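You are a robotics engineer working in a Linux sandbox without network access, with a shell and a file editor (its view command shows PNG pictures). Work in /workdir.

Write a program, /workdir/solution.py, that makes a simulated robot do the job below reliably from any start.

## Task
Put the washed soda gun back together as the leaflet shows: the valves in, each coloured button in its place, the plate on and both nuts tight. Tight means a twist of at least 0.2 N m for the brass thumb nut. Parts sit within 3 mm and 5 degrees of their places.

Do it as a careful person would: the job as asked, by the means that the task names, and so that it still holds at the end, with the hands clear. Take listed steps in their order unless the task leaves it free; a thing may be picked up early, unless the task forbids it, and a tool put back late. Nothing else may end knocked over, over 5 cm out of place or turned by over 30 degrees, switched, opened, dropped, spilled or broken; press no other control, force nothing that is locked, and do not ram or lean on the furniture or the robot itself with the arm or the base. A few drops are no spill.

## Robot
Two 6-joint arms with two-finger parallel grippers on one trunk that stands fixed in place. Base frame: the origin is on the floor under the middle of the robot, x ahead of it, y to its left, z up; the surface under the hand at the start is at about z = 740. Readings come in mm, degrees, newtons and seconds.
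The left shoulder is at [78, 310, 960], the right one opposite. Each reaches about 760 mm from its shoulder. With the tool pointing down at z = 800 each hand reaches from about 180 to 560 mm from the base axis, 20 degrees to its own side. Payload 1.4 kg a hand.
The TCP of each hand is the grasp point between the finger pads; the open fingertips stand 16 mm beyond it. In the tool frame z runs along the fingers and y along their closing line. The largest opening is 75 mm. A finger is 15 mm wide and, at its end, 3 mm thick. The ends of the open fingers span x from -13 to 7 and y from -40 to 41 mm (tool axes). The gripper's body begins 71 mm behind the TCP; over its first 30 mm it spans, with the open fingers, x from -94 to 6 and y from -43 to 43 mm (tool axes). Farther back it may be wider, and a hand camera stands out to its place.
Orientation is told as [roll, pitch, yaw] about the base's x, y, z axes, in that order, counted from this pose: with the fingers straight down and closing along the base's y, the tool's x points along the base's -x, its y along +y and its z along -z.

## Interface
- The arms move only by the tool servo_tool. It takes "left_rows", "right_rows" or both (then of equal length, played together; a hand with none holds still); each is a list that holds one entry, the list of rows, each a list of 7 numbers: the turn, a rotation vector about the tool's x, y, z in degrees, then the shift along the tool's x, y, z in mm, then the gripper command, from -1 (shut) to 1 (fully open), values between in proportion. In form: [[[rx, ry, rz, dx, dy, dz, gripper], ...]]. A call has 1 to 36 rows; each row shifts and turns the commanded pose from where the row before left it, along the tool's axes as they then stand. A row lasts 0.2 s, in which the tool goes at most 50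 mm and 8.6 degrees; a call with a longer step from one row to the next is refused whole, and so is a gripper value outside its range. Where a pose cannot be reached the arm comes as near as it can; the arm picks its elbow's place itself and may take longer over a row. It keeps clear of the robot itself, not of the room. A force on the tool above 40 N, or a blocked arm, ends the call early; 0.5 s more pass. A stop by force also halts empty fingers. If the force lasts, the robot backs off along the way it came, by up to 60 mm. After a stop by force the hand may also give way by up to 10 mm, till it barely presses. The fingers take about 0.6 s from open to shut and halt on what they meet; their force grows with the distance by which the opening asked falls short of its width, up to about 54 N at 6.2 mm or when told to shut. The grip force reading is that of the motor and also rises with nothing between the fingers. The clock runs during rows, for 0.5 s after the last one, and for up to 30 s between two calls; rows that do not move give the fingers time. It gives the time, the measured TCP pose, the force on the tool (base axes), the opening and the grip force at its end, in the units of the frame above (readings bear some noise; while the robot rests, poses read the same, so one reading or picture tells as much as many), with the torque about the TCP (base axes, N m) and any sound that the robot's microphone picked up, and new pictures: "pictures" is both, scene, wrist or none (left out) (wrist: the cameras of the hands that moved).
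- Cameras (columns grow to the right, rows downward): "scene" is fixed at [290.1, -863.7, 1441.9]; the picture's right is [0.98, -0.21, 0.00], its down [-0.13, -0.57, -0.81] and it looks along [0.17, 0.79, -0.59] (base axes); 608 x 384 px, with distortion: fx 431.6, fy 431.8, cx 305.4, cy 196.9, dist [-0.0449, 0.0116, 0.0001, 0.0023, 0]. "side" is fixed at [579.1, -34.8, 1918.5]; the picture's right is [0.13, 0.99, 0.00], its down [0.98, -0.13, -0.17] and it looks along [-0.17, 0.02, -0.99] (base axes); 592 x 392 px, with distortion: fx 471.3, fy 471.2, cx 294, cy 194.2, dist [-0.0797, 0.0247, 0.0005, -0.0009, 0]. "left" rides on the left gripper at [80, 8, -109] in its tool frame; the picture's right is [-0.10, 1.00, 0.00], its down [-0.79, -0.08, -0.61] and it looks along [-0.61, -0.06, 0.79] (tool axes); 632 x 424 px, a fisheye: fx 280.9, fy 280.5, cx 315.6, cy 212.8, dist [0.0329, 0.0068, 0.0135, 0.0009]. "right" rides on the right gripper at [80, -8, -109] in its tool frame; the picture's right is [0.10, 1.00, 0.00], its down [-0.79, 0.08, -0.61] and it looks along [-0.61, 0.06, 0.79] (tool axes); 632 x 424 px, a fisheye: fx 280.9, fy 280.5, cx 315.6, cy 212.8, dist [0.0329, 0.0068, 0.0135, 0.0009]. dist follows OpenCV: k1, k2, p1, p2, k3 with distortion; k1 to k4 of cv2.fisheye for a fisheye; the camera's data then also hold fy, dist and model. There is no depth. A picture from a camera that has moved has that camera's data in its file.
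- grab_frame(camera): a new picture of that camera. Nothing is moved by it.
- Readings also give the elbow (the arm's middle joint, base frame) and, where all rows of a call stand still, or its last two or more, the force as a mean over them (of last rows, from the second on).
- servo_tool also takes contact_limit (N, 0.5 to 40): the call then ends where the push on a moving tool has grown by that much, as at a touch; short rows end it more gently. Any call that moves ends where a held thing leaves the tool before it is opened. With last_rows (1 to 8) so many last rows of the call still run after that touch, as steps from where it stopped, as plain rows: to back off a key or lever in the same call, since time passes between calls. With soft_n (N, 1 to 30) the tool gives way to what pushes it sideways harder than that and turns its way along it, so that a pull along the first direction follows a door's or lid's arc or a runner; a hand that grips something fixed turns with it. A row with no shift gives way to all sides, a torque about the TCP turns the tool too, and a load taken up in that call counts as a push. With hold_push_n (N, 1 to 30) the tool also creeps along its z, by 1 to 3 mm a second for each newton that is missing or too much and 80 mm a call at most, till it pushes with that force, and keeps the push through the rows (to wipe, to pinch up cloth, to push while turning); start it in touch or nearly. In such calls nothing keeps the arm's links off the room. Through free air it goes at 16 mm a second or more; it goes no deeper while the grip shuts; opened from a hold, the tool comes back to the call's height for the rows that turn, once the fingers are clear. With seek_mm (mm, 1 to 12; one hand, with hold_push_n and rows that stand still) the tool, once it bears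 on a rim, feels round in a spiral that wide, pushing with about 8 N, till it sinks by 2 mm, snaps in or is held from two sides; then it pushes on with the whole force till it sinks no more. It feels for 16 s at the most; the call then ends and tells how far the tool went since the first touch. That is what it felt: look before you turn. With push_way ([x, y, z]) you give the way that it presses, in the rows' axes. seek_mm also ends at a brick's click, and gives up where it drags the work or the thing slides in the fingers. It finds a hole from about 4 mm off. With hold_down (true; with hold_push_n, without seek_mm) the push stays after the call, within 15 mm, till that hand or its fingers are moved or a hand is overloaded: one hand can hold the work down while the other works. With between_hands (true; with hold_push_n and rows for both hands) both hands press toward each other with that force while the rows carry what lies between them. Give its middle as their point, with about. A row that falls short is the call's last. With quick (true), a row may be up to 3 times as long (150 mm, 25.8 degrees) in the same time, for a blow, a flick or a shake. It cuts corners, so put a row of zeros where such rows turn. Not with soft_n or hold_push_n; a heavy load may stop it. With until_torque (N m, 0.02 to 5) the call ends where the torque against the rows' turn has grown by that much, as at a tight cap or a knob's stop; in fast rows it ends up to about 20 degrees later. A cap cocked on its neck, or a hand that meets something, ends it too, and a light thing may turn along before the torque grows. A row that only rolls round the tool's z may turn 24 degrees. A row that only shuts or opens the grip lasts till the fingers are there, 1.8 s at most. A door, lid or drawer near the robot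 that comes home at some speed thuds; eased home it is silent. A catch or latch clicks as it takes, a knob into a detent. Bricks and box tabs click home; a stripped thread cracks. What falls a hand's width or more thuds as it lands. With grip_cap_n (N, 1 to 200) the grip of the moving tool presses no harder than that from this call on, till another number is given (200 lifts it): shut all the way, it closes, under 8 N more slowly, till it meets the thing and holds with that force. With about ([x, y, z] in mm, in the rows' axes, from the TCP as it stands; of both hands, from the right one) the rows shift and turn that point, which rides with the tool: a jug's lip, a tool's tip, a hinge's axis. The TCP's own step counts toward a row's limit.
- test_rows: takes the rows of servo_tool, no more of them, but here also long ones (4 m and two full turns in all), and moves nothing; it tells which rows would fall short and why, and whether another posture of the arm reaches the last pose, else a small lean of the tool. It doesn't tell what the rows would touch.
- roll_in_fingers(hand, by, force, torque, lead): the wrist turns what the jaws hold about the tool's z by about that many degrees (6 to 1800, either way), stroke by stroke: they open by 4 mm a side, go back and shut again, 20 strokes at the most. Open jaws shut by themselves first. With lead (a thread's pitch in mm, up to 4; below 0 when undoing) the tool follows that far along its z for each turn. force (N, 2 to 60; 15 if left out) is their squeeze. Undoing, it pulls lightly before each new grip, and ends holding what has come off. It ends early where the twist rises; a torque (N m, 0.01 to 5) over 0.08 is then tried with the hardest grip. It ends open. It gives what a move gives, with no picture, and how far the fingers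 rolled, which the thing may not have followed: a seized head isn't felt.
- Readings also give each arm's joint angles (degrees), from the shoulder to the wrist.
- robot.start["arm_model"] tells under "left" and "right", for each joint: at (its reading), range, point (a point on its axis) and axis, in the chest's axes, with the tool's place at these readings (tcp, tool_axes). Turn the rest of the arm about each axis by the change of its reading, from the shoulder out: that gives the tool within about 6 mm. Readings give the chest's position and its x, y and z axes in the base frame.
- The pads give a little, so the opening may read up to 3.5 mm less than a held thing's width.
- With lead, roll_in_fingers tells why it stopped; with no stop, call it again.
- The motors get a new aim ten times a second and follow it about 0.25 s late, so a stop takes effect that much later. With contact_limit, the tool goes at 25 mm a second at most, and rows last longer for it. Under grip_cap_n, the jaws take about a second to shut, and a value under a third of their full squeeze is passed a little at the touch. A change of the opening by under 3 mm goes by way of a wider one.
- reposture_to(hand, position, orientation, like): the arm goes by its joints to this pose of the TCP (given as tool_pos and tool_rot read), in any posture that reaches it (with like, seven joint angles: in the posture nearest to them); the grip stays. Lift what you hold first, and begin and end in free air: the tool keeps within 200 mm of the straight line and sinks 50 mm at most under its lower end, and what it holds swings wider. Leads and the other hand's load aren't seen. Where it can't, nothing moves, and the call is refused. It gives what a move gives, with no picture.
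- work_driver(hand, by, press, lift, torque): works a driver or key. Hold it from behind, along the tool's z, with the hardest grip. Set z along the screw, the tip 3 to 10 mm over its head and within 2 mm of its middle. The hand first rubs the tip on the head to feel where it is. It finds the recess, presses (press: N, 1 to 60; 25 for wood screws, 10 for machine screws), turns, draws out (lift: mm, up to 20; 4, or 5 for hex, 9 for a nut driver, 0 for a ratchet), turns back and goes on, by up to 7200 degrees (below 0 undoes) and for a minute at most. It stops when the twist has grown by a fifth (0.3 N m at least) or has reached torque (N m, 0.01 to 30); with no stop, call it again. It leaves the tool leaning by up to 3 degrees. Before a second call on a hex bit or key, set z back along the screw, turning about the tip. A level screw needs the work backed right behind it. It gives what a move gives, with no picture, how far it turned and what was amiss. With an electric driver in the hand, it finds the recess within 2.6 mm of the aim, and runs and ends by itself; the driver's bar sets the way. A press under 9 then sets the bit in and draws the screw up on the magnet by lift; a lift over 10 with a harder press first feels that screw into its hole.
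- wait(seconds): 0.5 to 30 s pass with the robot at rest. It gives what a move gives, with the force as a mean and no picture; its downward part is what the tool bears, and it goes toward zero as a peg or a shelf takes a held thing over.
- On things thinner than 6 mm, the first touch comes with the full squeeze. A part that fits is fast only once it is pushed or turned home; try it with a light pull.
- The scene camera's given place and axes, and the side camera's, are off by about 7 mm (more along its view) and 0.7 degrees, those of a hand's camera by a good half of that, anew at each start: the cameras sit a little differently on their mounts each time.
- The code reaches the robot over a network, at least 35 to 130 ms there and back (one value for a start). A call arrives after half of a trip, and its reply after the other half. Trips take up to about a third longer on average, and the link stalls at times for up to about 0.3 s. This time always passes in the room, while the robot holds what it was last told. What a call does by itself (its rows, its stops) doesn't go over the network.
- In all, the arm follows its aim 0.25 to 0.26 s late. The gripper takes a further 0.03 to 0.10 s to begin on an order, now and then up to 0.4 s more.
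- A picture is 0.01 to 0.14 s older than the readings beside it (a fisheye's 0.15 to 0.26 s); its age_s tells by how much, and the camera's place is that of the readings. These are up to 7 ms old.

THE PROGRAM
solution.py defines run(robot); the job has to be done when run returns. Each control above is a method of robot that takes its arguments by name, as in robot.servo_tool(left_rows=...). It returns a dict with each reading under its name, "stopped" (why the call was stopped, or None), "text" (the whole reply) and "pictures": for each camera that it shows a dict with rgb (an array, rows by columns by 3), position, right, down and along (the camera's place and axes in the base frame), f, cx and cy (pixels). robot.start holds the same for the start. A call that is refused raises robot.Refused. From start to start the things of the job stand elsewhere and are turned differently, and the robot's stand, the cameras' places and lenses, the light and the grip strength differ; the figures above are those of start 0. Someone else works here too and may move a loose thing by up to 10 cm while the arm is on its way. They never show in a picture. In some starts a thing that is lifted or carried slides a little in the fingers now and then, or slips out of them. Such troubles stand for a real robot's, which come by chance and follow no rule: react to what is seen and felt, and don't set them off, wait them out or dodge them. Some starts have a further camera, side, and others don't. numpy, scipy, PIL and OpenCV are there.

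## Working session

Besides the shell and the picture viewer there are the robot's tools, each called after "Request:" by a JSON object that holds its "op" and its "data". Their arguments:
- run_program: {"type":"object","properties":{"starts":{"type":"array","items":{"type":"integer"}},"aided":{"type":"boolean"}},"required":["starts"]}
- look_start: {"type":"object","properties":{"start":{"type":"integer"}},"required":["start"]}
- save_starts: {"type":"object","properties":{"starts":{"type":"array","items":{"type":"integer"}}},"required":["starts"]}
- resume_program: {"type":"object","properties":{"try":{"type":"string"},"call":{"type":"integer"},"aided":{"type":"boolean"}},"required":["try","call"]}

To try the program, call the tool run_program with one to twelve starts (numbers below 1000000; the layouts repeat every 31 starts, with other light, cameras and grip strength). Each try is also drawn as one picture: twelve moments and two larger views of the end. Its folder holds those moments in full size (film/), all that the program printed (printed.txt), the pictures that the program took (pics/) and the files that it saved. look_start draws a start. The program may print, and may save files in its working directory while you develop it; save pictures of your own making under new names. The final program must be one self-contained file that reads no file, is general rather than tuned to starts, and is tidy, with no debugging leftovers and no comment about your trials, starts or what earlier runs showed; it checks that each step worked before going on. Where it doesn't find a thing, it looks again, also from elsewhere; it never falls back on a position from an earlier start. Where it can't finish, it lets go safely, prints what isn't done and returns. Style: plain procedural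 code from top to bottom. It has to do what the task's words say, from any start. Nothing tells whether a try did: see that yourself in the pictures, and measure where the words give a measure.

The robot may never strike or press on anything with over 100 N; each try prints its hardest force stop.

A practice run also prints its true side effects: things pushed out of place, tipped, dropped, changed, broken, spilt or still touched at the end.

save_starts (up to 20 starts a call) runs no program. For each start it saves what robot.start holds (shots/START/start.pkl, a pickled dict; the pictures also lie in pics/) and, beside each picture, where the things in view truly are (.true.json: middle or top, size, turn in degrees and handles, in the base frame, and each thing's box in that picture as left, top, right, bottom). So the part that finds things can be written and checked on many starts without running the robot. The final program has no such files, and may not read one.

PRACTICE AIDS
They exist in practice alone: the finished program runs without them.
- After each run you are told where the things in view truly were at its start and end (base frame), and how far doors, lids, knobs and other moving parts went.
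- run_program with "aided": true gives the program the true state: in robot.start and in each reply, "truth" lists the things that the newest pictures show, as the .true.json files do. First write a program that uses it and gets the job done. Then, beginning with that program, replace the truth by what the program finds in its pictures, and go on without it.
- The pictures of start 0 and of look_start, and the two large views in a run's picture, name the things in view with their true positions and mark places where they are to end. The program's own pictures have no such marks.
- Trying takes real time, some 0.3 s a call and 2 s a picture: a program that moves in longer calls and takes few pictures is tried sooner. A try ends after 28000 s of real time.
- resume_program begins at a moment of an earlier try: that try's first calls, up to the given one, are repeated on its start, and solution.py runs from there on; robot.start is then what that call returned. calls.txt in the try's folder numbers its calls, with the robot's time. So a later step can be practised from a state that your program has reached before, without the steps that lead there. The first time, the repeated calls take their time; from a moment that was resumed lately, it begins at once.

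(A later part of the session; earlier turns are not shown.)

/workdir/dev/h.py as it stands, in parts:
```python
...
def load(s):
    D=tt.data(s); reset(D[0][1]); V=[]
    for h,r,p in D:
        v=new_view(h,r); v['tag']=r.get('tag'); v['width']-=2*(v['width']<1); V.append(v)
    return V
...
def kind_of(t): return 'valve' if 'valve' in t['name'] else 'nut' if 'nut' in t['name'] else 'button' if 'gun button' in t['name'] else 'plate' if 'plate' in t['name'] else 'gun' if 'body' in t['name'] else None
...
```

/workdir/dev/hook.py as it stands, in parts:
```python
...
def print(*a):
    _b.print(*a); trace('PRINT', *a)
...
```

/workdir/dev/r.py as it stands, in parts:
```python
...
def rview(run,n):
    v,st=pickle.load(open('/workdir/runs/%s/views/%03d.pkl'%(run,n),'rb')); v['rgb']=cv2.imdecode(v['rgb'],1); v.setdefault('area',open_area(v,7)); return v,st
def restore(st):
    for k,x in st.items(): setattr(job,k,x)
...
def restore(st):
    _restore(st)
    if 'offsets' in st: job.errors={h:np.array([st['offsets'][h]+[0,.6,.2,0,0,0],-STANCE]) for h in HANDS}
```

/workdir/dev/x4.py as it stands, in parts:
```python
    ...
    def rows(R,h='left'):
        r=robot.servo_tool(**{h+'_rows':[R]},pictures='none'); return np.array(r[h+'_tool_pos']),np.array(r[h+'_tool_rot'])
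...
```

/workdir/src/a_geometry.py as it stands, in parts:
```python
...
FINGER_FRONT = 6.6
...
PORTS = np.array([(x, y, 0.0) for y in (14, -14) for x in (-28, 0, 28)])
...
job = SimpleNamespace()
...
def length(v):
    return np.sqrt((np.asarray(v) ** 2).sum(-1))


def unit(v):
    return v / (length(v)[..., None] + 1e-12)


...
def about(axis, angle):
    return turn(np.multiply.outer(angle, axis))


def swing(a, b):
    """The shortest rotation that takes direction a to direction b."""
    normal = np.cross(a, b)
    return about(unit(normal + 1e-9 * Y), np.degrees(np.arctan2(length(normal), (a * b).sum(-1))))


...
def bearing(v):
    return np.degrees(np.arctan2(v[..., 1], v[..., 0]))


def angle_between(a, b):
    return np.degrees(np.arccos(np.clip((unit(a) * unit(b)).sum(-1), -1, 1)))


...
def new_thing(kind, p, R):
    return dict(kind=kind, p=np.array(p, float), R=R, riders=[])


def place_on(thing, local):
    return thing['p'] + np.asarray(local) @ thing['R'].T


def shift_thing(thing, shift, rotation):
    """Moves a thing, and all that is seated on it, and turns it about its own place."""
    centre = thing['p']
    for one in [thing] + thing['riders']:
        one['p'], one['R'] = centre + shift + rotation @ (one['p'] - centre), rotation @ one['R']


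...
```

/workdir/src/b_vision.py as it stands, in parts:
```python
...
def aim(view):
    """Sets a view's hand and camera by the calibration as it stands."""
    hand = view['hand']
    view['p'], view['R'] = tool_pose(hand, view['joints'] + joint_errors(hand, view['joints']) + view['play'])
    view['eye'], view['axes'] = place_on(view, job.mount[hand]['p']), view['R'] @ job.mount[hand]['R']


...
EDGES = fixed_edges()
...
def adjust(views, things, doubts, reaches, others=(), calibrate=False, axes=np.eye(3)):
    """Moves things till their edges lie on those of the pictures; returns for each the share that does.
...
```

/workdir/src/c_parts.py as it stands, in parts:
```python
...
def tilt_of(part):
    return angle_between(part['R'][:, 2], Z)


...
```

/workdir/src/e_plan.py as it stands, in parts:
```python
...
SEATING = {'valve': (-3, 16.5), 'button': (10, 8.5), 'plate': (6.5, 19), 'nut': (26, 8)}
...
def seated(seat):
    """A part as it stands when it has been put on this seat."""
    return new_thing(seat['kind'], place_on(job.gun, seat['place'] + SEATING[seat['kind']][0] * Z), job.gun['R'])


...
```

```bash
cd /workdir; sed -n 175,304p src/b_vision.py; cat src/c_parts.py
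```

```text
def camera_motion(view):
    """How the camera shifts and turns for one degree of each joint."""
    columns = []
    for step in np.eye(6) * 0.01:
        moved = dict(view, play=view['play'] + step)
        aim(moved)
        columns.append(np.r_[moved['eye'] - view['eye'], turn_of(moved['axes'] @ view['axes'].T)] / 0.01)
    return np.array(columns).T


def adjust(views, things, doubts, reaches, others=(), calibrate=False, axes=np.eye(3)):
    """Moves things till their edges lie on those of the pictures; returns for each the share that does.

    doubts tells how far each thing may be off, as three shifts along and three turns about the axes.
    With calibrate, the arms' errors and each view's joint play are found along with them.
    """
    doubt, moved = list(np.broadcast_to(doubts, (len(things), 6))), [np.zeros(6)] * len(things)
    hands = sorted({view['hand'] for view in views})
    if calibrate:
        doubt += ARM_DOUBT * len(hands) + [[0.1, 0.1, 0.1, 0.15, 0.15, 0.15]] * len(views)
        moved += [row for hand in hands for row in job.errors[hand]] + [view['play'] for view in views]
    stiff, moved = np.ravel(doubt) ** -2.0, np.ravel(moved)
    blockers = [one for thing in [*things, *others] for one in [thing] + thing['riders'] if one['kind'] in SOLIDS]
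    sights = []
    for i, view in enumerate(views):
        area = open_area(view, 2) if blockers else np.ones(view['rgb'].shape[:2], np.uint8)
        for k, thing in enumerate(things):
            rows = edges_of(thing, view)
            rows = rows[in_sight(view, area, rows[:, :3], blockers)]
            rows[:, 6] *= np.minimum(1, 170 / length(rows[:, :3] - view['eye']))
            if len(rows):
                sights.append((i, k, (rows[:, :3] - thing['p']) @ thing['R'], rows[:, 3:6] @ thing['R'], rows[:, 6:]))
    motions = [camera_motion(view) for view in views] if calibrate else None
    for reach in reaches:
        normal_matrix, pull = np.diag(stiff), -stiff * moved
        matched, offered, shown = np.zeros(len(things)), np.zeros(len(things)), None
        for i, k, local, way, rest in sights:
            view, thing = views[i], things[k]
            if shown != i:
                shown, image = i, smoothed(view, max(0.6, reach / 10))
            points = place_on(thing, local)
            pixels, normals = in_picture(view, np.c_[points, way @ thing['R'].T])
            miss, clear = nearest_edges(image, pixels, normals, rest[:, 1], tint_of(thing['kind'], reach > 8), reach)
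            slope = ((project(view, points + 0.01 * np.eye(3)[:, None]) - pixels) * normals).sum(-1).T / 0.01
            jacobian, blocks = np.c_[slope @ axes, np.radians(np.cross(points - thing['p'], slope)) @ axes], [k]
            if calibrate:
                by_joint = -np.c_[slope, np.radians(np.cross(points - view['eye'], slope))] @ motions[i]
                by_stance = -np.c_[slope, np.radians(np.cross(points - SHOULDER[view['hand']], slope))]
                jacobian, arm = np.c_[jacobian, by_joint, by_stance, by_joint], len(things) + 2 * hands.index(view['hand'])
                blocks += [arm, arm + 1, len(things) + 2 * len(hands) + i]
            weight = rest[:, 0] * clear / (1 + (miss / (0.4 * reach)) ** 2) / max(1.2, 0.8 * reach) ** 2
            index = np.ravel(6 * np.array(blocks)[:, None] + np.arange(6))
            normal_matrix[np.ix_(index, index)] += jacobian.T @ (jacobian * weight[:, None])
            pull[index] += jacobian.T @ (weight * miss)
            matched[k] += rest[:, 0] @ (clear * np.exp(-0.5 * miss ** 2))
            offered[k] += rest[:, 0].sum()
        step = np.linalg.solve(normal_matrix, pull)
        moved = moved + step
        for thing, change in zip(things, step.reshape(-1, 6)):
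            shift_thing(thing, axes @ change[:3], turn(axes @ change[3:]))
        if calibrate:
            found = moved.reshape(-1, 6)[len(things):]
            job.errors.update(zip(hands, found[:2 * len(hands)].reshape(-1, 2, 6)))
            for view, play in zip(views, found[2 * len(hands):]):
                view['play'] = play
                aim(view)
    return matched / (offered + 3)


def find_mount(hand, views):
    """Corrects the camera's place on the hand by where its pictures show the fingers."""
    mount = job.mount[hand]
    fingers = new_thing('fingers', mount['p'], np.eye(3))
    adjust([dict(view, eye=mount['p'], axes=mount['R']) for view in views], [fingers],
           [4, 4, 4, 0.3, 0.3, 0.3], (20, 14, 9, 6, 4, 3, 2, 1.5, 1.5))
    job.mount[hand] = dict(p=mount['p'] + (mount['p'] - fingers['p']) @ fingers['R'], R=fingers['R'].T @ mount['R'])
    for view in views:
        aim(view)


def locate(kind, views, height, cell):
    """Searches the whole table for a flat thing whose top is at this height; it may come out end for end."""
    xs, ys = [start + cell * np.arange(cv2.getOptimalDFTSize(int(span / cell))) for start, span in ((80, 760), (-560, 1120))]
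    grid = np.stack([*np.meshgrid(xs, ys), np.full((len(ys), len(xs)), height)], -1)
    rows = EDGES[kind]
    power = 1 if rows[:, 7].any() else 2
    field, count = 0, 0.3
    for view in views:
        pixels = project(view, grid)
        weight = cv2.erode(sample(open_area(view), pixels), np.ones((5, 5), np.uint8))
        weight = weight * np.minimum(1, 300 / length(grid - view['eye'])) ** 2
        plan = cv2.GaussianBlur(sample(smoothed(view, cell / 3) @ tint_of(kind, True), pixels), (0, 0), 0.8)
        slope = cv2.Sobel(plan, -1, 1, 0) + 1j * cv2.Sobel(plan, -1, 0, 1)
        field, count = field + weight * (slope / np.sqrt(np.abs(slope) ** 2 + 40 ** 2)) ** power, count + weight
    spectrum = fft2((field / count).astype(np.complex64))
    best = -np.inf, None
    for yaw in np.arange(-180, 0, 1.2 * cell if kind != 'board' else 2):
        R = about(Z, yaw)
        column, row = np.rint(rows[:, :3] @ R.T / cell)[:, :2].astype(int).T
        left = 1j * (rows[:, 3:6] @ R.T @ [1, 1j, 0])
        pattern = np.zeros(spectrum.shape, np.complex64)
        np.add.at(pattern, (row, column), (left * rows[:, 7] if power == 1 else left ** 2) * rows[:, 6])
        scores = ifft2(spectrum * fft2(pattern).conj()).real
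        if scores.max() > best[0]:
            best = scores.max(), new_thing(kind, grid.reshape(-1, 3)[scores.argmax()] - SOLIDS[kind][0, 3] * Z, R)
    return best[1]


def find_board(hand, views):
    """Finds the board together with the arm's errors, trying several guesses of the wrist's."""
    best = 0, None
    for flex, side in ((0, 0), (4, 0), (-4, 0), (0, 4), (0, -4), (7, 0), (-7, 0)):
        job.errors[hand] = np.array([[0, 0, 0, flex, side, 0], np.zeros(6)])
        for view in views:
            view['play'] = np.zeros(6)
            aim(view)
        board = locate('board', views, BOARD, 8)
        adjust(views, [board], [30, 30, 0.1, 0.05, 0.05, 8], (30, 25, 20, 14, 10), calibrate=True)
        share = adjust(views, [board], [30, 30, 0.1, 0.05, 0.05, 8], (7, 5, 4, 3, 2), calibrate=True)[0]
        if share > best[0]:
            best = share, board, job.errors[hand], [view['play'] for view in views]
        if share > 0.55:
            break
    share, board, job.errors[hand], plays = best
    for view, play in zip(views, plays):
        view['play'] = play
        aim(view)
    return board, share


# ---------------------------------------------------------------- finding the small parts

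NEEDED = {'valve': 6, 'button': 6, 'nut': 2}
LYING_TILT = {'valve': 84, 'button': 96, 'nut': 90}
# Heights on a valve that are bright, black, bright, black and bright: it wears two O-rings.
VALVE_BANDS = [-11.5, -8.7, -5.2, -1.6, 1.5]
SURE, FAINT = 0.5, 0.27


def find_leaflet(views):
    """Fits the leaflet, which stands behind the board's right half and leans back."""
    guesses = [new_thing('leaflet', place_on(job.board, [x, 270, 120]), job.board['R'] @ about(X, 61)) for x in (265, 310, 355, 400)]
    shares = [adjust(views, [one], [40, 40, 2, 2, 2, 8], (28, 20, 12, 7, 4, 2.5), [job.gun])[0] for one in guesses]
    return guesses[int(np.argmax(shares))]


def study(view):
    """Adds to a view the maps by which small parts are told: edge directions, corners, colour and dark lines."""
    rgb = smoothed(view)
    image = np.sqrt(rgb + 10) * 16
    slope = cv2.Scharr(image, -1, 1, 0) / 32 + 1j * cv2.Scharr(image, -1, 0, 1) / 32
    direction, energy = (slope ** 2).sum(2), (np.abs(slope) ** 2).sum(2)
    maps = np.dstack([direction.real, direction.imag, energy]).astype(np.float32)
    wide = cv2.GaussianBlur(maps, (0, 0), 3.5)
    corner = np.log1p(np.maximum(0.47 * wide[..., 2] - length(wide[..., :2]) / 2, 0) / 6)
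    vivid = np.clip((1 - (rgb.min(2) + 12) / (rgb.max(2) + 12) - 0.25) / 0.2, 0, 1)
    grey = view['rgb'].mean(2, np.float32) + 25
    dark = np.clip(2.5 - 2.5 * grey / cv2.morphologyEx(grey, cv2.MORPH_CLOSE, np.ones((5, 5), np.uint8)), 0, 1)
    area = open_area(view)[..., None]
    direction = np.dstack([maps[..., :2] / (maps[..., 2:] + 30) * area, area])
    return dict(view, area=view['area'].copy(), direction=direction, corner=corner, vivid=vivid, dark=dark)


def blot_out(views, thing):
    """Takes a thing that is known out of studied views, so that it cannot pass for another."""
    for view in views:
        outline = cv2.convexHull(project(view, edges_of(thing, view)[:, :3]).clip(-999, 1999).round().astype(np.int32))
        for name, margin in (('direction', 2), ('area', 5)):
            cv2.fillConvexPoly(view[name], outline, 0)
            cv2.polylines(view[name], [outline], True, 0, 2 * margin + 1)


def part_at(kind, spot, axis, ground):
    return new_thing(kind, [spot[0], spot[1], ground + resting_height(kind, axis)], swing(Z, axis))


def axes_at(tilt, step):
    return about(Z, np.arange(0, 360, step)) @ about(Y, tilt) @ Z


def tilt_of(part):
    return angle_between(part['R'][:, 2], Z)


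def inner_points(part):
    """Points inside a part, wide enough apart to tell the colour of most of its picture."""
    return place_on(part, [(0.5 * solid[4] * x, 0.5 * solid[4] * y, z) for solid in SOLIDS[part['kind']]
                           for z in np.arange(solid[2] + 2.5, solid[3] - 2, 3.5) for x, y in ((1, 0), (0, 1), (-1, 0), (0, -1))])


def likeness(view, part, shifts, others):
    """How well a view shows the part at each of these shifts from its place, and what share of it is in sight.

    Edges of one direction alone count for little, for any straight line has those.
    """
    rows = edges_of(part, view)
    rows = rows[~hidden_by(part, rows[:, :3], view['eye'])]
    weights = rows[:, 6] / rows[:, 6].sum() * in_sight(view, None, rows[:, :3], others)
    pixels, normals = in_picture(view, rows)
    moves = (project(view, part['p'] + shifts) - project(view, part['p']))[..., None, :]
    wanted = np.c_[normals[:, 0] ** 2 - normals[:, 1] ** 2, 2 * normals[:, 0] * normals[:, 1]]
    found = sample(view['direction'], pixels + moves)
    agreement, seen = (found[..., 0] * wanted[:, 0] + found[..., 1] * wanted[:, 1]) * weights, found[..., 2] @ weights
    score = agreement.sum(-1) - 0.6 * length(agreement @ (wanted - weights @ wanted / (weights.sum() + 1e-6)))
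    vivid = sample(view['vivid'], project(view, inner_points(part)) + moves).mean(-1)
    if part['kind'] != 'valve':
        return score - 0.3 * seen * (1 - vivid), seen
    front = bearing((view['eye'] - part['p']) @ part['R'])
    arcs = place_on(part, 4.25 * about(Z, front + np.arange(-40, 41, 20)) @ X + np.multiply.outer(VALVE_BANDS, Z)[:, None])
    low, ring, between, upper, high = np.moveaxis(sample(view['dark'], project(view, arcs) + moves[..., None, :]).mean(-1), -1, 0)
    return score + seen * (0.25 * np.maximum(ring + upper - between - np.maximum(low, high), 0) - 0.3 * vivid), seen


def best_match(views, guesses, span, step, others=(), plane=(X, Y)):
    """The best of these guesses, shifted in the plane to where it scores highest; several views may differ a little."""
    steps = np.arange(-span, span + 0.01, step)
    shifts, best = np.stack(np.meshgrid(steps, steps), -1) @ plane, None
    slack = np.arange(-round(3 / step), round(3 / step) + 1) * step
    for part in guesses:
        total, count = 0, 0.05
        for view in views:
            score, seen = likeness(view, part, shifts, others)
            if len(views) > 1:
                score = grey_dilation(score, structure=-0.008 * np.add.outer(slack ** 2, slack ** 2))
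            near = min(1, 200 / length(part['p'] - view['eye'])) ** 3
            total, count = total + near * score, count + near * (0.75 * seen + 0.25)
        scores = total / count
        if not best or scores.max() > best['score']:
            best = dict(part, p=part['p'] + shifts.reshape(-1, 3)[scores.argmax()], score=scores.max())
    return best


def polish(views, part, others):
    """Fits a part that rests on something closely to the first view, and scores it anew in all."""
    part = best_match(views[:1], [part], 3, 0.75, others)
    loose = 0.2 if abs(tilt_of(part) - 90) > 85 else 4
    adjust(views[:1], [part], [2.5, 2.5, 0.4 + loose / 8, loose / 2, loose / 2, 10], (2.5, 2, 1.5), others)
    return dict(part, score=best_match(views, [part], 1.5 * len(views), 0.75, others)['score'])


def could_rest(part):
    """Tells whether a part in this pose would stand or lie on something, or lean between two things."""
    points = place_on(part, EDGES[part['kind']][:, :3])
    gaps = np.array([points[:, 2].min() - TABLE] + [distance_to(thing, points).min() for thing in (job.board, job.plate, job.gun)])
    steady = np.abs(tilt_of(part) - np.array([0, 180, LYING_TILT[part['kind']], 64 * (part['kind'] == 'nut')])).min() < 12
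    return gaps.min() > -4 and (gaps < 3).sum() >= (1 if steady else 2)


def identify(views, spot, toppled):
    """The small part that explains the pictures of this spot best, either on end or, if asked, toppled as well."""
    others = [thing for thing in (job.board, job.gun, job.plate) if distance_to(thing, spot + 3 * Z) < 90]
    grounds = np.unique(ground_at(spot + 16 * np.vstack([axes_at(90, 90), Z])).round())
    found = [best_match(views, [part_at(kind, spot, axis, ground)], 13.5, 1.5, others)
             for kind in NEEDED for axis in (Z, -Z)[:1 + (kind != 'valve')] for ground in grounds]
    if toppled:
        vivid = np.mean([sample(cv2.blur(view['vivid'], (7, 7)), project(view, spot[None] - 3 * Z)) for view in views])
        for kind in ['valve'] * bool(vivid < 0.6) + ['button', 'nut'] * bool(vivid > 0.15):
            rings = [(axes_at(LYING_TILT[kind], 15), ground) for ground in grounds]
            rings += [(axes_at(tilt, 30), grounds[0]) for tilt in (35, 62, 120) if len(grounds) > 1 or kind == 'nut']
            found += [best_match(views, [part_at(kind, spot, axis, ground) for axis in axes], 12, 1.5, others) for axes, ground in rings]
    found = [polish(views, part, others) for part in sorted(found, key=lambda part: -part['score'])[:4] if part['score'] > FAINT / 2]
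    for part in found:
        part['score'] -= 0.03 * (tilt_of(part) > 10) + 0.2 * (not could_rest(part)) + 0.05 * (distance_to(job.gun, part['p']) < 16)
    return max(found, key=lambda part: part['score'], default=None)


def sight_weights(view, points):
    """How well a view shows each of these points: 0 if hidden, 1 from close by."""
    seen = in_sight(view, view['area'], points, [job.gun, job.leaflet])
    return seen * np.minimum(1, 200 / length(points - view['eye'])) ** 2


def clearest(views, point):
    """Up to three views that show a point well, from sides as different as may be."""
    weights = np.array([sight_weights(view, point + [Z, -7 * Z]).mean() for view in views])
    sights, chosen = np.array([point - view['eye'] for view in views]), []
    while len(chosen) < 3 and weights.max() > 0.15:
        chosen.append(weights.argmax())
        weights = weights * (1 - 0.6 * np.exp(-(angle_between(sights, sights[chosen[-1]]) / 25) ** 2))
        weights[chosen] = 0
    return [views[k] for k in chosen]


def table_grid(cell, ceiling=30):
    """Points 10 mm over the table and all on it that is under the ceiling, as far round the board as a part may get."""
    xs, ys = np.meshgrid(np.arange(-480, 480, cell), np.arange(-200, 330, cell))
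    points = place_on(job.board, np.stack([xs, ys, 0 * xs + ceiling], -1))
    points[..., 2] = ground_at(points) + 10
    return points


def may_hold_part(points):
    """Rules out the gun, the plate, the leaflet, the rack and what is beyond the table's edge."""
    local = (points - job.board['p']) @ job.board['R']
    rack = (np.abs(local[..., :2] - SOLIDS['board'][1, :2]) < SOLIDS['board'][1, 4:6] - 2).all(-1)
    apart = np.min([distance_to(thing, points) for thing in (job.plate, job.gun, job.leaflet)], axis=0)
    return ~rack & (local[..., 1] > -197) & (apart > 5)


def likely_spots(views, centre, radius, ceiling=30):
    """Places round a centre where all studied views that see them show something small, the clearest first."""
    grid = table_grid(3.0, ceiling)
    coarse, total, count = grid[::2, ::2], 0, 0.15
    for view in views:
        weight = cv2.resize(sight_weights(view, coarse.reshape(-1, 3)).reshape(coarse.shape[:2]), grid.shape[1::-1])
        total, count = total + weight * sample(view['corner'], project(view, grid)), count + weight
    vote = (total / count * may_hold_part(grid) * (length((grid - centre)[..., :2]) < radius)).astype(np.float32)
    peaks = (vote == cv2.dilate(vote, np.ones((5, 5), np.uint8))) & (vote > 1.3) & (grid[..., 2] > BOARD + ceiling - 50)
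    return list(grid[peaks][np.argsort(-vote[peaks])][:40])


def colour_of(views, part):
    """A button's colour, as logarithms: red over green, green over blue, and brightness against the table."""
    found = []
    for view in views:
        rgb = sample(view['rgb'], project(view, inner_points(part))) * view['balance'] + 8
        rgb = np.log(np.median(rgb[np.argsort(rgb.min(1) / rgb.max(1))[:len(rgb) * 2 // 3]], axis=0))
        found.append([rgb[0] - rgb[1], rgb[1] - rgb[2], rgb.max() - np.log(view['level'])])
    return np.median(found, axis=0)


def lacking():
    known = [part['kind'] for part in job.loose + job.gun['riders']]
    return [kind for kind, count in NEEDED.items() if known.count(kind) < count]


def gather(views, centre, radius, least, ceiling=30):
    """Adds to the loose parts those that these views show round a place; returns the spots that stay unexplained."""
    views, spots = [study(view) for view in views], []
    for thing in job.loose + job.gun['riders']:
        blot_out(views, thing)
    for toppled, enough in ((False, SURE), (True, least)):
        found, spots = [], likely_spots(views, centre, radius, ceiling) if lacking() else []
        for spot in spots:
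            seen_from = clearest(views, spot)
            part = seen_from and all(distance_to(part, spot) > 5 for part in job.loose) and identify(seen_from, spot, toppled)
            part and trace('spot', toppled, spot.round(), len(seen_from), part['kind'], part['p'].round(), round(tilt_of(part)), part['score'])  #DEV
            if part and part['score'] > enough:
                found.append((dict(part, hue=colour_of(seen_from, part)), seen_from))
        for part, seen_from in sorted(found, key=lambda pair: -pair[0]['score']):
            if (part['kind'] in lacking() and all(length(part['p'] - one['p']) > 12 for one in job.loose + job.gun['riders'])
                    and best_match(seen_from, [part], 3, 0.75, [job.board, job.gun])['score'] > enough - 0.03):
                trace('FOUND', part['kind'], part['p'], 'tilt', tilt_of(part), bearing(part['R'][:, 2]), part['score'], part['hue'])  #DEV
                job.loose.append(part)
                blot_out(views, part)
    return [spot for spot in spots if all(distance_to(part, spot) > 10 for part in job.loose)]
```

```bash
cd /workdir/dev; df -h /workdir | tail -1; du -sh ../runs; cat > g1.py <<'E'
from r import *
import re
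def cases(run):
    "views in which the gun was sighted: n, step name"
    out=[];n=0;step=''
    for l in open('/workdir/runs/%s/log.txt'%run):
        w=l.split()
        if len(w)<3: continue
        if w[1]=='view': n=int(w[2])
        if w[1]=='STEP': step=' '.join(w[2:])
        if w[1]=='gun' and (w[2].startswith('[') or w[2]=='under'): out.append((n,step,w[2]=='under'))
    return out
def true_gun(v,gun):
    "true pattern centre from whatever truly sits on the gun"
    T=v['truth']; g=[t for t in T if 'body' in t['name']]
    if not g: return None
    g=g[0]; R=about(Z,g['yaw']); c=np.array(g['centre'])-26*R[:,0]; c[2]=837.5
    est=[c[:2]]
    for t in T:
        k=kind_of(t); p=np.array(t['centre'])
        if k in('valve','button') and abs(p[2]-{'valve':834,'button':847}[k])<1.1 and (t.get('tilt') or 0)<3:
            d=p[:2]-(c+PORTS@R.T)[:,:2]; j=length(d).argmin()
            if length(d[j])<3: est.append(c[:2]+d[j])
    c[:2]=np.mean(est,0); return new_thing('gun',c,R)
if __name__=='__main__':
  for s in sys.argv[1:]:
    run='031_start'+s; rows={}
    for n,step,under in cases(run):
        v,st=rview(run,n); restore(st); aim(v)
        if job.held: continue
        st2=rview(run,n+1)[1] if os.path.exists('/workdir/runs/%s/views/%03d.pkl'%(run,n+1)) else st
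        gun=st2['gun']; 
        if any(r['kind'] in('plate','nut') for r in gun['riders']): continue
        shift_thing(gun,0*X,swing(gun['R'][:,2],Z))
        R=gun['R']; res={}
        full=dict(EDGES)
        for name in ('ports','outline','valve','button'):
            g=dict(gun,riders=[dict(r) for r in gun['riders']])
            if name in('ports','outline'):
                EDGES['x']=full['gun'][full['gun'][:,6]>0.5] if name=='ports' else full['gun'][full['gun'][:,6]<0.5]; t=new_thing('x',g['p'],R); others=[g]
            else:
                EDGES['x']=full['gun'][:0]; t=new_thing('x',g['p'],R); t['riders']=[r for r in g['riders'] if r['kind']==name]
                if len(t['riders'])<3 or name=='valve' and len(g['riders'])>7: continue
                g['riders']=[r for r in g['riders'] if r['kind']!=name]; others=[g]
            if name=='ports' and len(gun['riders'])>3: continue
            sh=adjust([v],[t],[4,4,4,.01,.01,1],(4,3,2.5,2,1.5,1.5),others)[0]
            res[name]=t['p']
            sight=unit(gun['p']-v['eye']); 
            tg=true_gun(v,gun)
            rows.setdefault(name,[]).append(np.r_[t['p'][2]-838,(t['p']-tg['p'])[:2],sh])
    print(s,*['\n  %8s n=%d mean %s sd %s'%(k,len(r),np.mean(r,0),np.std(r,0)) for k,r in rows.items()])
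E
python g1.py 0 2 5 8 9 13 24
```

```text
/dev/vda        252G  9.8G   72G  13% /
8.3G	../runs
0 
     ports n=6 mean [ 1.57 -7.24 -9.11  0.47] sd [ 0.51 14.17  9.82  0.37] 
   outline n=15 mean [ 1.46  0.48 -5.41  0.44] sd [ 1.28 10.92  7.32  0.22] 
     valve n=5 mean [ 0.67  6.45 -0.85  0.73] sd [0.08 0.4  0.91 0.06] 
    button n=4 mean [-0.11  7.14 -1.24  0.57] sd [1.41 1.19 0.77 0.07]
2 
     ports n=7 mean [  2.05  -6.55 -24.4    0.4 ] sd [ 0.85 18.71 25.19  0.37] 
   outline n=16 mean [  1.64   1.07 -13.24   0.35] sd [ 0.89 14.23 19.57  0.18] 
     valve n=5 mean [ 1.44  7.29 -2.81  0.69] sd [0.16 0.34 0.17 0.02] 
    button n=4 mean [-0.74  8.34 -2.9   0.53] sd [0.59 0.47 0.56 0.02]
5 
     ports n=5 mean [  2.18   2.49 -10.23   0.58] sd [ 0.9  29.79 22.55  0.37] 
   outline n=14 mean [ 2.62  6.22 -2.62  0.53] sd [ 0.97 18.15 14.7   0.24] 
     valve n=5 mean [ 1.01 10.5   4.    0.72] sd [0.41 0.51 0.56 0.04] 
    button n=4 mean [ 1.13 10.52  2.92  0.57] sd [0.42 0.64 0.31 0.03]
8 
     ports n=6 mean [  2.38 -17.29 -21.17   0.44] sd [ 0.83 31.9  26.68  0.39] 
   outline n=15 mean [  2.13 -12.05  -9.54   0.42] sd [ 1.08 20.78 18.64  0.23] 
     valve n=5 mean [ 0.85 -6.66 -0.9   0.72] sd [0.73 1.01 0.79 0.03] 
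    button n=4 mean [ 1.36 -7.29 -1.29  0.6 ] sd [0.65 0.76 0.16 0.02]
9 
     ports n=4 mean [  1.06 -30.23 -33.19   0.59] sd [ 2.09 52.32 59.46  0.34] 
   outline n=13 mean [  1.95 -10.58 -11.46   0.6 ] sd [ 1.65 31.83 35.73  0.21] 
     valve n=5 mean [ 1.39 -0.22  0.44  0.7 ] sd [0.46 0.56 0.62 0.06] 
    button n=4 mean [0.32 1.15 0.65 0.62] sd [0.43 0.28 0.29 0.01]
13 
     ports n=4 mean [  1.43  -7.73 -16.41   0.65] sd [ 0.69 32.83 17.71  0.34] 
   outline n=13 mean [  1.62   4.34 -10.98   0.45] sd [ 0.92 20.02 10.5   0.2 ] 
     valve n=5 mean [ 0.72 11.11 -7.05  0.69] sd [0.96 1.09 0.67 0.08] 
    button n=4 mean [ 0.47 11.67 -6.91  0.55] sd [0.74 1.27 0.82 0.03]
24 
     ports n=4 mean [  2.08 -46.72   2.96   0.56] sd [ 1.14 62.53  7.83  0.27] 
   outline n=13 mean [  1.35 -21.02   0.12   0.4 ] sd [ 1.14 38.45  4.6   0.11] 
     valve n=5 mean [  1.52 -11.1   -2.04   0.69] sd [0.34 0.62 1.3  0.07] 
    button n=4 mean [  1.   -10.26  -1.29   0.56] sd [0.7  0.51 0.12 0.04]
```

```bash
cd /workdir/dev; cat > g2.py <<'E'
from g1 import *
def dataset(run):
    D=[]; C=[c for c in cases(run) if c[1]]
    for n,step,under in C:
        v,st=rview(run,n)
        if not os.path.exists('/workdir/runs/%s/views/%03d.pkl'%(run,n+1)): continue
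        st2=pickle.load(open('/workdir/runs/%s/views/%03d.pkl'%(run,n+1),'rb'))[1]
        restore(st); aim(v); tg=true_gun(v,None)
        if tg is None: continue
        held=None
        if st['held'] and st2['held']:
            held=new_thing(st['held']['kind'],place_on(v,st2['grip']['p']),v['R']@st2['grip']['R'])
        elif st['held']: held=new_thing(st['held']['kind'],place_on(v,st['grip']['p']),v['R']@st['grip']['R'])
        herr=None
        if held:
            T=[t for t in v['truth'] if kind_of(t)==held['kind']]
            if T:
                e=held['p']-np.array([t['centre'] for t in T]); herr=e[length(e[:,:2]).argmin() if held['kind']=='plate' else length(e).argmin()]
                if length(herr)>20: herr=None
        D.append(dict(n=n,step=step,under=under,v=v,st=st,tg=tg,held=held,herr=herr))
    return D
def replay(D,fn):
    gun=None; out=[]
    for d in D:
        restore(d['st']); g0=d['st']['gun']
        if gun is None or length(g0['p']-gun['p'])>8: gun=new_thing('gun',g0['p'],g0['R']); gun['rest']=(gun['p'].copy(),gun['R'].copy())
        job.gun=gun; gun['riders']=[dict(seated(r['seat']),seat=r['seat']) for r in g0['riders']]
        for r,r0 in zip(gun['riders'],g0['riders']):
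            if r['kind']=='nut': r['p']=r['p']-min(r0.get('turned',0),2160)/360*Z
        job.held=d['held']
        fn(d)
        out.append(dict(kind=d['held']['kind'] if d['held'] else None,hand=d['v']['hand'],under=d['under'],e=gun['p']-d['tg']['p'],herr=d['herr'],tilt=tilt_of(gun),n=d['n'],
            yaw=(bearing(gun['R'][:,0])-bearing(d['tg']['R'][:,0])+180)%360-180,sight=unit((gun['p']-d['v']['eye'])*[1,1,0]),step=d['step']))
    return out
def base(d):
    held=[job.held] if job.held else []
    if d['under']: adjust([d['v']],[job.gun],[0.7,0.7,0.4,0.1,0.1,0.25],(3,2.5,2,1.5),held)
    else: adjust([d['v']],[job.gun],[4,4,2,0.7,0.7,2],(14,10,7,5,3.5,2.5,2,1.5),held)
def anchored(zs,ts,z0=839,under=False):
    def f(d):
        held=[job.held] if job.held else []
        if d['under']:
            if under: adjust([d['v']],[job.gun],[0.7,0.7,0.4,0.1,0.1,0.25],(3,2.5,2,1.5),held)
            return
        shift_thing(job.gun,(z0-job.gun['p'][2])*Z,swing(job.gun['R'][:,2],Z))
        adjust([d['v']],[job.gun],[4,4,zs,ts,ts,2],(14,10,7,5,3.5,2.5,2,1.5),held)
    return f
def report(name,R):
    txt=name.ljust(16)
    for kind in ('valve','button','plate','nut'):
        E=[]
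        for out in R:
            last=None
            for o in out:
                if o['kind']==kind and o['herr'] is not None and o['step']+str(o['hand'])!=last and not o['under']:
                    last=o['step']+o['hand']; e=o['e']-o['herr']; E.append([e@o['sight'],e@np.cross(Z,o['sight']),e[2],o['tilt'],o['yaw']])
        E=np.array(E); txt+='\n   %6s n=%3d mean %s sd %s'%(kind,len(E),E.mean(0),E.std(0))
        if kind=='plate': txt+='\n        along %s\n        aside %s'%(E[:,0].round(1),E[:,1].round(1))
    print(txt,flush=True)
if __name__=='__main__':
    variants={'base':(base,-3,10),'base new':(base,-3.7,9.2),'anch 1 .2':(anchored(1,.2),-3.7,9.2),'anch .3 .1':(anchored(.3,.1),-3.7,9.2)}
    keys=sys.argv[1].split(',') if len(sys.argv)>1 else list(variants); res={k:[] for k in keys}
    for run in sorted(glob.glob('/workdir/runs/031_start*')):
        D=dataset(os.path.basename(run))
        for k in keys:
            fn,a,b=variants[k]; SEATING['valve']=(a,16.5); SEATING['button']=(b,8.5); res[k].append(replay(D,fn))
    for k in keys: report(k,res[k])
E
(time python g2.py "base,base new" > /tmp/g2a.txt) 2>&1 & python g2.py "anch 1 .2,anch .3 .1" > /tmp/g2b.txt; wait; cat /tmp/g2a.txt /tmp/g2b.txt
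```

```text
real	2m46.781s
user	2m28.070s
sys	0m1.564s
base            
    valve n= 72 mean [-1.19 -0.01  0.7   1.02 -0.13] sd [1.22 0.7  1.06 0.47 0.46]
   button n= 70 mean [-0.97 -0.14  0.73  0.88 -0.22] sd [1.33 0.49 1.22 0.49 0.44]
    plate n= 10 mean [ 1.06 -0.04 -1.58  1.27  0.06] sd [1.37 0.48 1.51 0.58 0.35]
        along [ 0.6  0.7 -0.4  0.4 -0.7  1.3  3.1 -0.2  3.1  2.6]
        aside [ 0.5 -0.4  0.4 -0.3  0.9 -0.1 -0.  -0.4 -0.2 -0.8]
      nut n= 20 mean [-1.81 -0.18  1.08  0.8  -0.07] sd [0.95 0.8  1.13 0.44 0.4 ]
base new        
    valve n= 72 mean [-1.23 -0.    1.05  0.85 -0.15] sd [1.21 0.71 1.   0.37 0.46]
   button n= 70 mean [-0.99 -0.13  1.43  0.87 -0.22] sd [1.33 0.49 1.23 0.51 0.44]
    plate n= 10 mean [ 1.06 -0.02 -0.82  1.34  0.04] sd [1.39 0.45 1.53 0.56 0.34]
        along [ 0.6  0.8 -0.4  0.3 -0.7  1.2  3.2 -0.2  3.2  2.6]
        aside [ 0.5 -0.3  0.4 -0.2  0.9 -0.1  0.  -0.4 -0.2 -0.8]
      nut n= 20 mean [-2.02 -0.18  1.77  0.76 -0.05] sd [0.87 0.81 1.08 0.37 0.4 ]
anch 1 .2       
    valve n= 72 mean [-1.26  0.01  1.1   0.07 -0.08] sd [1.23 0.7  0.86 0.04 0.34]
   button n= 70 mean [-1.15 -0.12  1.51  0.09 -0.23] sd [1.25 0.47 0.95 0.04 0.46]
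    plate n= 10 mean [ 0.28 -0.02 -0.08  0.08 -0.17] sd [0.97 0.42 0.84 0.05 0.26]
        along [ 0.5 -1.  -0.3 -0.5 -0.1 -0.5  2.1  0.3  0.3  1.9]
        aside [ 0.4 -0.2  0.3  0.1  0.8 -0.4  0.  -0.4 -0.2 -0.7]
      nut n= 20 mean [-1.95 -0.18  1.69  0.07  0.02] sd [0.55 0.77 0.5  0.03 0.4 ]
anch .3 .1      
    valve n= 72 mean [-1.35  0.01  1.23  0.02 -0.07] sd [1.35 0.7  0.74 0.01 0.35]
   button n= 70 mean [-1.21 -0.12  1.61  0.02 -0.22] sd [1.25 0.48 0.82 0.01 0.47]
    plate n= 10 mean [ 0.08 -0.    0.12  0.02 -0.18] sd [1.09 0.41 0.74 0.01 0.26]
        along [ 0.4 -1.9 -0.2 -0.1  0.2 -0.9  2.   0.6 -0.7  1.5]
        aside [ 0.4 -0.   0.3 -0.   0.9 -0.3  0.  -0.5 -0.2 -0.6]
      nut n= 20 mean [-1.88 -0.18  1.6   0.02  0.04] sd [0.6  0.78 0.52 0.01 0.4 ]
```

```bash
cd /workdir; cat > dev/st3.py <<'E'
import sys,glob,re
import numpy as np
np.set_printoptions(precision=2,suppress=True,linewidth=170)
num=lambda s:np.array([float(x) for x in re.findall(r'-?\d+\.?\d*(?:e-?\d+)?',s)])
A={}
for d in sorted(glob.glob('/workdir/runs/%s_start*'%sys.argv[1]),key=lambda s:int(s.split('start')[1])):
    E={}
    for l in open(d+'/log.txt'):
        w=l.split()
        if len(w)<3: continue
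        if w[1]=='held' and ' at ' in l and "('" in l:
            a=num(l.split(' at ')[1].split('(')[0]); t=num(l.split("',")[1].split(']')[0]); k=l.split("('")[1][:6]
            k='plate' if k=='button' else 'valve' if k=='gun va' else 'nut' if k=='brass ' else 'button'
            if abs(a[2]-t[2])<6: E.setdefault(k+('_lo' if a[2]<825 else ''),[]).append(a[2]-t[2])
        if w[1]=='plate' and 'True' in l: E.setdefault('pl_rest',[]).append(num(l.split('[')[1].split(']')[0])[2]-761.5)
    print(d.split('/')[-1][9:].ljust(3),' '.join('%s %.1f'%(k,np.mean(E[k])) for k in sorted(E)))
    for k in E: A.setdefault(k,[]).append(np.mean(E[k]))
print({k:(round(np.mean(v),2),round(np.std(v),2)) for k,v in A.items()})
E
python dev/st3.py 031 | sed 's/np.float64//g'
```

```text
0   button 0.0 button_lo 0.1 nut 0.3 nut_lo 0.1 pl_rest 0.6 plate 1.5 plate_lo 1.2 valve -0.0 valve_lo 0.1
1   button -0.4 button_lo 0.1 valve 0.4 valve_lo 0.8
2   button 0.4 button_lo 0.5 nut 0.0 nut_lo -0.3 pl_rest 0.5 plate 2.1 plate_lo 1.1 valve 1.4 valve_lo 0.4
3   button -0.1 button_lo 0.1 nut 0.2 nut_lo 0.9 pl_rest -0.2 plate 0.6 plate_lo 1.2 valve 0.4 valve_lo 0.3
5   button 1.4 button_lo 0.2 nut 1.2 nut_lo -0.0 pl_rest 2.5 plate 2.2 plate_lo 3.4 valve 0.0 valve_lo 0.8
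7   button -0.1 button_lo -0.4 nut -0.2 nut_lo 0.3 pl_rest -0.6 plate 1.2 plate_lo 1.2 valve 0.0 valve_lo 0.3
8   button 0.3 button_lo 0.6 nut 1.1 nut_lo 0.2 pl_rest 2.4 plate 1.4 plate_lo 4.0 valve 0.8 valve_lo 0.7
9   button 0.0 button_lo 0.1 nut 0.5 nut_lo -0.0 pl_rest 1.6 plate 1.9 plate_lo 2.2 valve 0.2 valve_lo 0.5
13  button 0.3 button_lo 0.4 nut -0.5 nut_lo 1.0 pl_rest -0.8 plate 0.9 plate_lo -0.3 valve 1.6 valve_lo 0.3
18  button 0.1 button_lo -0.1 valve 0.1 valve_lo 0.4
24  button -0.3 button_lo 0.8 nut 0.1 nut_lo 0.2 pl_rest 1.0 plate 2.3 plate_lo 2.0 valve 0.4 valve_lo 0.9
26  button -0.6 button_lo 0.5 nut 0.1 nut_lo 0.8 pl_rest 0.8 plate 1.8 plate_lo 1.3 valve 0.3 valve_lo 0.3
{'button_lo': ((0.24), (0.33)), 'valve_lo': ((0.46), (0.24)), 'valve': ((0.46), (0.51)), 'button': ((0.09), (0.47)), 'pl_rest': ((0.76), (1.07)), 'plate_lo': ((1.74), (1.18)), 'plate': ((1.59), (0.53)), 'nut_lo': ((0.31), (0.39)), 'nut': ((0.28), (0.5))}
```

```bash
cd /workdir; for s in 0 1 2 3 5 7 8 9 13 18 24 26; do grep " calibrate " runs/031_start$s/log.txt | tail -1 | sed 's/  */ /g' | cut -c1-90; done; cat > /tmp/a.py <<'E'
import sys; sys.path.insert(0,'/workdir/dev')
from r import *
for s in (0,1,2,3,5,7,8,9,13,18,24,26):
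    v,st=rview('031_start%d'%s,30); print(s,st['board']['p'],st['plate']['p'],st['gun']['p'],round(tilt_of(st['gun']),2),[e[1,:3] for e in st['errors'].values()])
E
python /tmp/a.py
```

```text
80/14 calibrate [0.74 0.8 0.62] gun [493.99 89.22 839.21] -90.25 [ 0.23 -0.03 0.15 -0.41 -
88/14 calibrate [0.68 0.75 0.47] gun [539.97 -7.8 839.16] 100.18 [-0.3 0.07 0.11 2.16 2.47
90/15 calibrate [0.7 0.8 0.56] gun [542.74 175.97 839.13] -90.38 [ 0.67 0.08 0.19 0.05 -2.
76/13 calibrate [0.73 0.78 0.55] gun [590.13 81.05 838.64] -90.17 [ 0.21 0.15 0.21 -1.44 -
83/15 calibrate [0.68 0.79 0.5 ] gun [535.2 -1.11 838.95] -89.05 [ 0.04 0.04 -0.09 -2.24 1
77/14 calibrate [0.69 0.75 0.46] gun [586.78 34.35 837.93] 4.72 [ 0.43 0.25 0.01 -1.16 -1.
84/14 calibrate [0.7 0.81 0.57] gun [527.2 29.03 839.03] -90.02 [ 0.07 0.08 0.05 3.66 0.74
89/13 calibrate [0.67 0.76 0.47] gun [543.73 162.82 835.25] -173.93 [ 0.25 0.06 0.45 0.13 
89/13 calibrate [0.7 0.78 0.56] gun [545.43 -27.09 839.37] -90.32 [ 0.25 -0.03 -0.17 -4.76
76/14 calibrate [0.68 0.76 0.48] gun [494.55 -22.26 839.3 ] -90.25 [ 0.34 -0.01 -0.06 -3.5
97/14 calibrate [0.69 0.8 0.5 ] gun [583.83 -7.21 837.08] -3.97 [ 0.01 0.09 0.25 4.32 0. -
102/15 calibrate [0.7 0.77 0.53] gun [497.56 94.55 839. ] -91.25 [ 0.19 0.03 -0.11 -0.65 0
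0 [429.55  64.65 749.96] [358.98 215.   761.82] [493.99  89.22 839.21] 0.39 [array([ 3.86, -0.42,  0.51]), array([-4.03,  0.36,  1.57])]
1 [462.6    6.79 749.99] [391.5  156.6  761.87] [539.97  -7.8  839.16] 0.55 [array([-0.48, -1.74, -0.63]), array([1.34, 1.64, 0.95])]
2 [478.22 151.56 749.96] [408.61 302.05 761.74] [542.74 175.97 839.13] 0.14 [array([8.68, 2.03, 0.98]), array([-10.18,  -2.04,   1.2 ])]
3 [525.45  56.11 749.98] [455.18 206.51 761.3 ] [590.13  81.05 838.64] 0.59 [array([-1.39,  1.02,  1.19]), array([ 0.25, -1.09,  0.42])]
5 [470.99 -27.27 749.95] [397.82 121.93 761.81] [485.57 -67.51 840.44] 0.0 [array([-2.9 , -1.17,  0.97]), array([1.6 , 0.99, 1.86])]
7 [467.23   5.67 749.97] [400.51 157.85 761.3 ] [425.72   0.39 837.8 ] 0.0 [array([5.32, 2.41, 0.11]), array([-6.73, -2.33,  2.57])]
8 [462.56   4.17 749.99] [392.21 154.27 761.94] [527.2   29.03 839.03] 0.27 [array([ 6.46, -0.1 , -0.82]), array([-6.06, -0.03,  0.94])]
9 [369.94  56.54 749.98] [299.19 206.6  761.74] [544.   162.34 833.86] 4.22 [array([1.01, 1.55, 1.05]), array([ 0.02, -1.66,  0.49])]
13 [480.9  -51.62 749.98] [411.16  98.9  761.31] [545.43 -27.09 839.37] 0.5 [array([-9.96,  1.98,  1.21]), array([10.45, -1.99,  0.79])]
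18 [429.96 -47.31 749.95] [359.85 103.16 761.82] [494.55 -22.26 839.3 ] 0.36 [array([-6.  ,  2.19,  1.68]), array([ 6.11, -2.25,  0.88])]
24 [459.14  53.13 750.02] [389.39 203.46 761.89] [583.83  -7.21 837.08] 1.31 [array([ 8.28, -0.65, -1.11]), array([-8.3 ,  0.57, -0.09])]
26 [466.59  57.65 749.98] [395.27 207.64 761.85] [498.61  95.82 838.27] 0.63 [array([-7.8 ,  1.55,  0.78]), array([10.13, -1.77, -0.88])]
```

```bash
cd /workdir/dev; cat > /tmp/a.py <<'E'
import sys; sys.path.insert(0,'/workdir/dev')
from r import *
rows=[]
for d in sorted(glob.glob('/workdir/runs/031_start*')):
    run=os.path.basename(d); n=0; step=''; seen=set()
    for l in open(d+'/log.txt'):
        w=l.split()
        if len(w)<3: continue
        if w[1]=='view': n=int(w[2])
        if w[1]=='STEP': step=' '.join(w[2:])+w[0]
        if w[1]=='home' and step.startswith('valve') and step not in seen:
            seen.add(step)
            v,st=rview(run,n); st2=rview(run,n+1)[1]; restore(st); aim(v)
            tips=place_on(v,[[FINGER_FRONT,0,16.5],[-3.5,0,16.5]]); held=place_on(v,st['grip']['p'])
            T=[t for t in v['truth'] if kind_of(t)=='valve']; t=min(T,key=lambda t:length(np.array(t['centre'])-held-[0,0,0]) +100*(t['centre'][2]<834.5 and False))
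            g=st2['gun']; top=((tips-g['p'])@g['R'][:,2]).min()
            rows.append((round(top,1),round(tips[:,2].min(),1),t['centre'][2],round(held[2]-tips[:,2].min(),1),round(angle_between(v['R'][:,2],-Z)),t.get('tilt'),float(w[6]),run[9:],n))
for r in sorted(rows): print(*r,sep='\t')
E
python /tmp/a.py
```

```text
0.5	840.4	835.0	-4.6	13	2	-0.48	1	53
0.6	840.4	836.0	-4.7	13	2	0.45	0	83
0.8	840.3	835.0	-3.8	15	1	-0.19	1	78
0.9	841.3	835.0	-5.8	13	2	-0.53	5	68
1.0	840.3	835.0	-5.8	13	2	0.0	9	105
1.1	841.1	835.0	-5.8	19	2	0.31	26	72
1.2	840.3	836.0	-4.5	18	2	1.23	0	101
1.2	840.6	835.0	-5.0	9	1	-0.03	9	96
1.2	840.7	835.0	-4.9	25	0	0.12	8	57
1.2	841.0	835.0	-5.6	18	2	-0.47	9	87
1.2	841.3	835.0	-2.9	16	4	-0.45	8	88
1.3	840.7	835.0	-5.6	14	1	-0.23	26	64
1.3	840.7	836.0	-4.4	13	2	0.02	26	95
1.3	841.0	835.0	-5.1	13	2	-0.16	26	56
1.3	841.3	835.0	-6.9	14	1	-0.67	5	48
1.5	839.3	833.0	-5.0	14	1	-0.04	3	133
1.5	840.5	835.0	-5.2	9	1	-0.82	0	67
1.5	840.9	835.0	-6.3	16	1	-1.1	1	69
1.6	841.7	836.0	-5.4	13	1	-0.03	18	56
1.6	841.8	835.0	-5.2	18	2	-0.46	5	40
1.7	840.9	835.0	-5.1	7	3	-0.06	9	123
1.7	840.9	836.0	-5.7	13	2	0.71	9	132
1.7	841.3	835.0	-6.3	9	1	-0.56	1	44
1.7	841.3	835.0	-6.1	18	2	-0.23	9	114
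1.7	841.7	835.0	-5.1	24	1	-0.41	2	169
1.7	842.1	838.0	-2.0	19	1	2.2	2	97
1.8	840.4	834.0	-5.6	15	1	-0.83	3	79
1.8	841.5	835.0	-5.4	24	1	-0.29	13	88
1.9	840.7	835.0	-4.6	27	2	0.56	24	86
1.9	841.4	835.0	-4.7	30	1	-0.36	13	64
2.0	840.6	835.0	-5.4	27	3	0.08	18	84
2.0	840.7	835.0	-5.9	8	2	-0.08	8	96
2.0	841.6	835.0	-6.1	9	1	-0.73	2	80
2.1	841.2	835.0	-5.7	18	3	0.64	1	61
2.2	840.6	835.0	-5.1	32	1	1.18	5	94
2.2	841.3	835.0	-6.3	29	2	0.14	18	64
2.2	841.5	835.0	-6.9	12	3	0.2	0	92
2.3	839.9	833.0	-6.7	9	1	-0.49	3	96
2.3	840.9	835.0	-5.5	20	1	-0.54	7	56
2.3	840.9	837.0	-5.7	23	2	1.12	24	78
2.3	842.1	836.0	-5.6	29	1	0.71	8	65
2.4	841.1	835.0	-6.1	9	1	-0.65	7	40
2.4	841.4	835.0	-6.5	15	1	0.21	1	100
2.4	841.9	835.0	-6.3	20	1	-0.56	26	81
2.5	840.3	834.0	-6.4	13	2	-0.51	3	88
2.5	841.0	836.0	-5.3	31	1	1.49	5	84
2.5	841.1	835.0	-5.8	14	1	-0.18	26	116
2.5	841.5	835.0	-5.9	26	1	0.09	13	145
2.5	842.6	835.0	-5.9	13	3	-0.27	2	159
2.5	842.7	835.0	-7.4	20	1	-0.43	18	48
2.6	841.1	839.0	-2.3	27	2	4.05	7	84
2.6	841.8	835.0	-6.0	10	2	-0.99	24	54
2.6	842.3	836.0	-5.7	26	1	1.38	2	179
2.7	842.4	835.0	-7.1	13	2	-0.49	0	75
2.8	842.0	835.0	-7.0	10	2	-0.89	7	48
2.9	839.5	833.0	-6.2	11	2	-0.4	3	118
2.9	840.9	835.0	-6.3	33	3	0.65	18	92
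2.9	841.9	835.0	-6.4	23	2	0.42	8	106
3.0	841.3	835.0	-5.6	15	1	0.18	7	131
3.0	841.9	835.0	-6.6	10	1	-0.7	24	62
3.0	842.0	835.0	-7.8	24	1	-0.13	5	76
3.0	842.6	835.0	-6.8	26	1	-0.13	13	96
3.2	841.6	835.0	-6.8	15	1	-0.72	7	75
3.4	842.6	835.0	-6.9	16	1	-0.13	24	70
3.4	842.8	835.0	-7.2	9	1	-0.98	13	80
3.4	842.8	836.0	-6.8	24	1	0.5	18	73
3.5	843.4	835.0	-7.6	14	2	-0.35	2	88
3.5	843.5	836.0	-6.5	30	1	1.19	8	74
3.6	841.3	834.0	-7.6	14	2	-0.59	3	104
3.6	841.8	835.0	-7.0	14	1	-0.62	0	119
4.6	843.7	836.0	-6.1	27	2	1.84	2	188
4.9	842.4	835.0	-8.4	11	1	-1.02	7	66
5.0	844.0	835.0	-7.7	33	3	0.85	24	96
5.7	844.5	835.0	-8.2	13	3	-0.46	13	72
```

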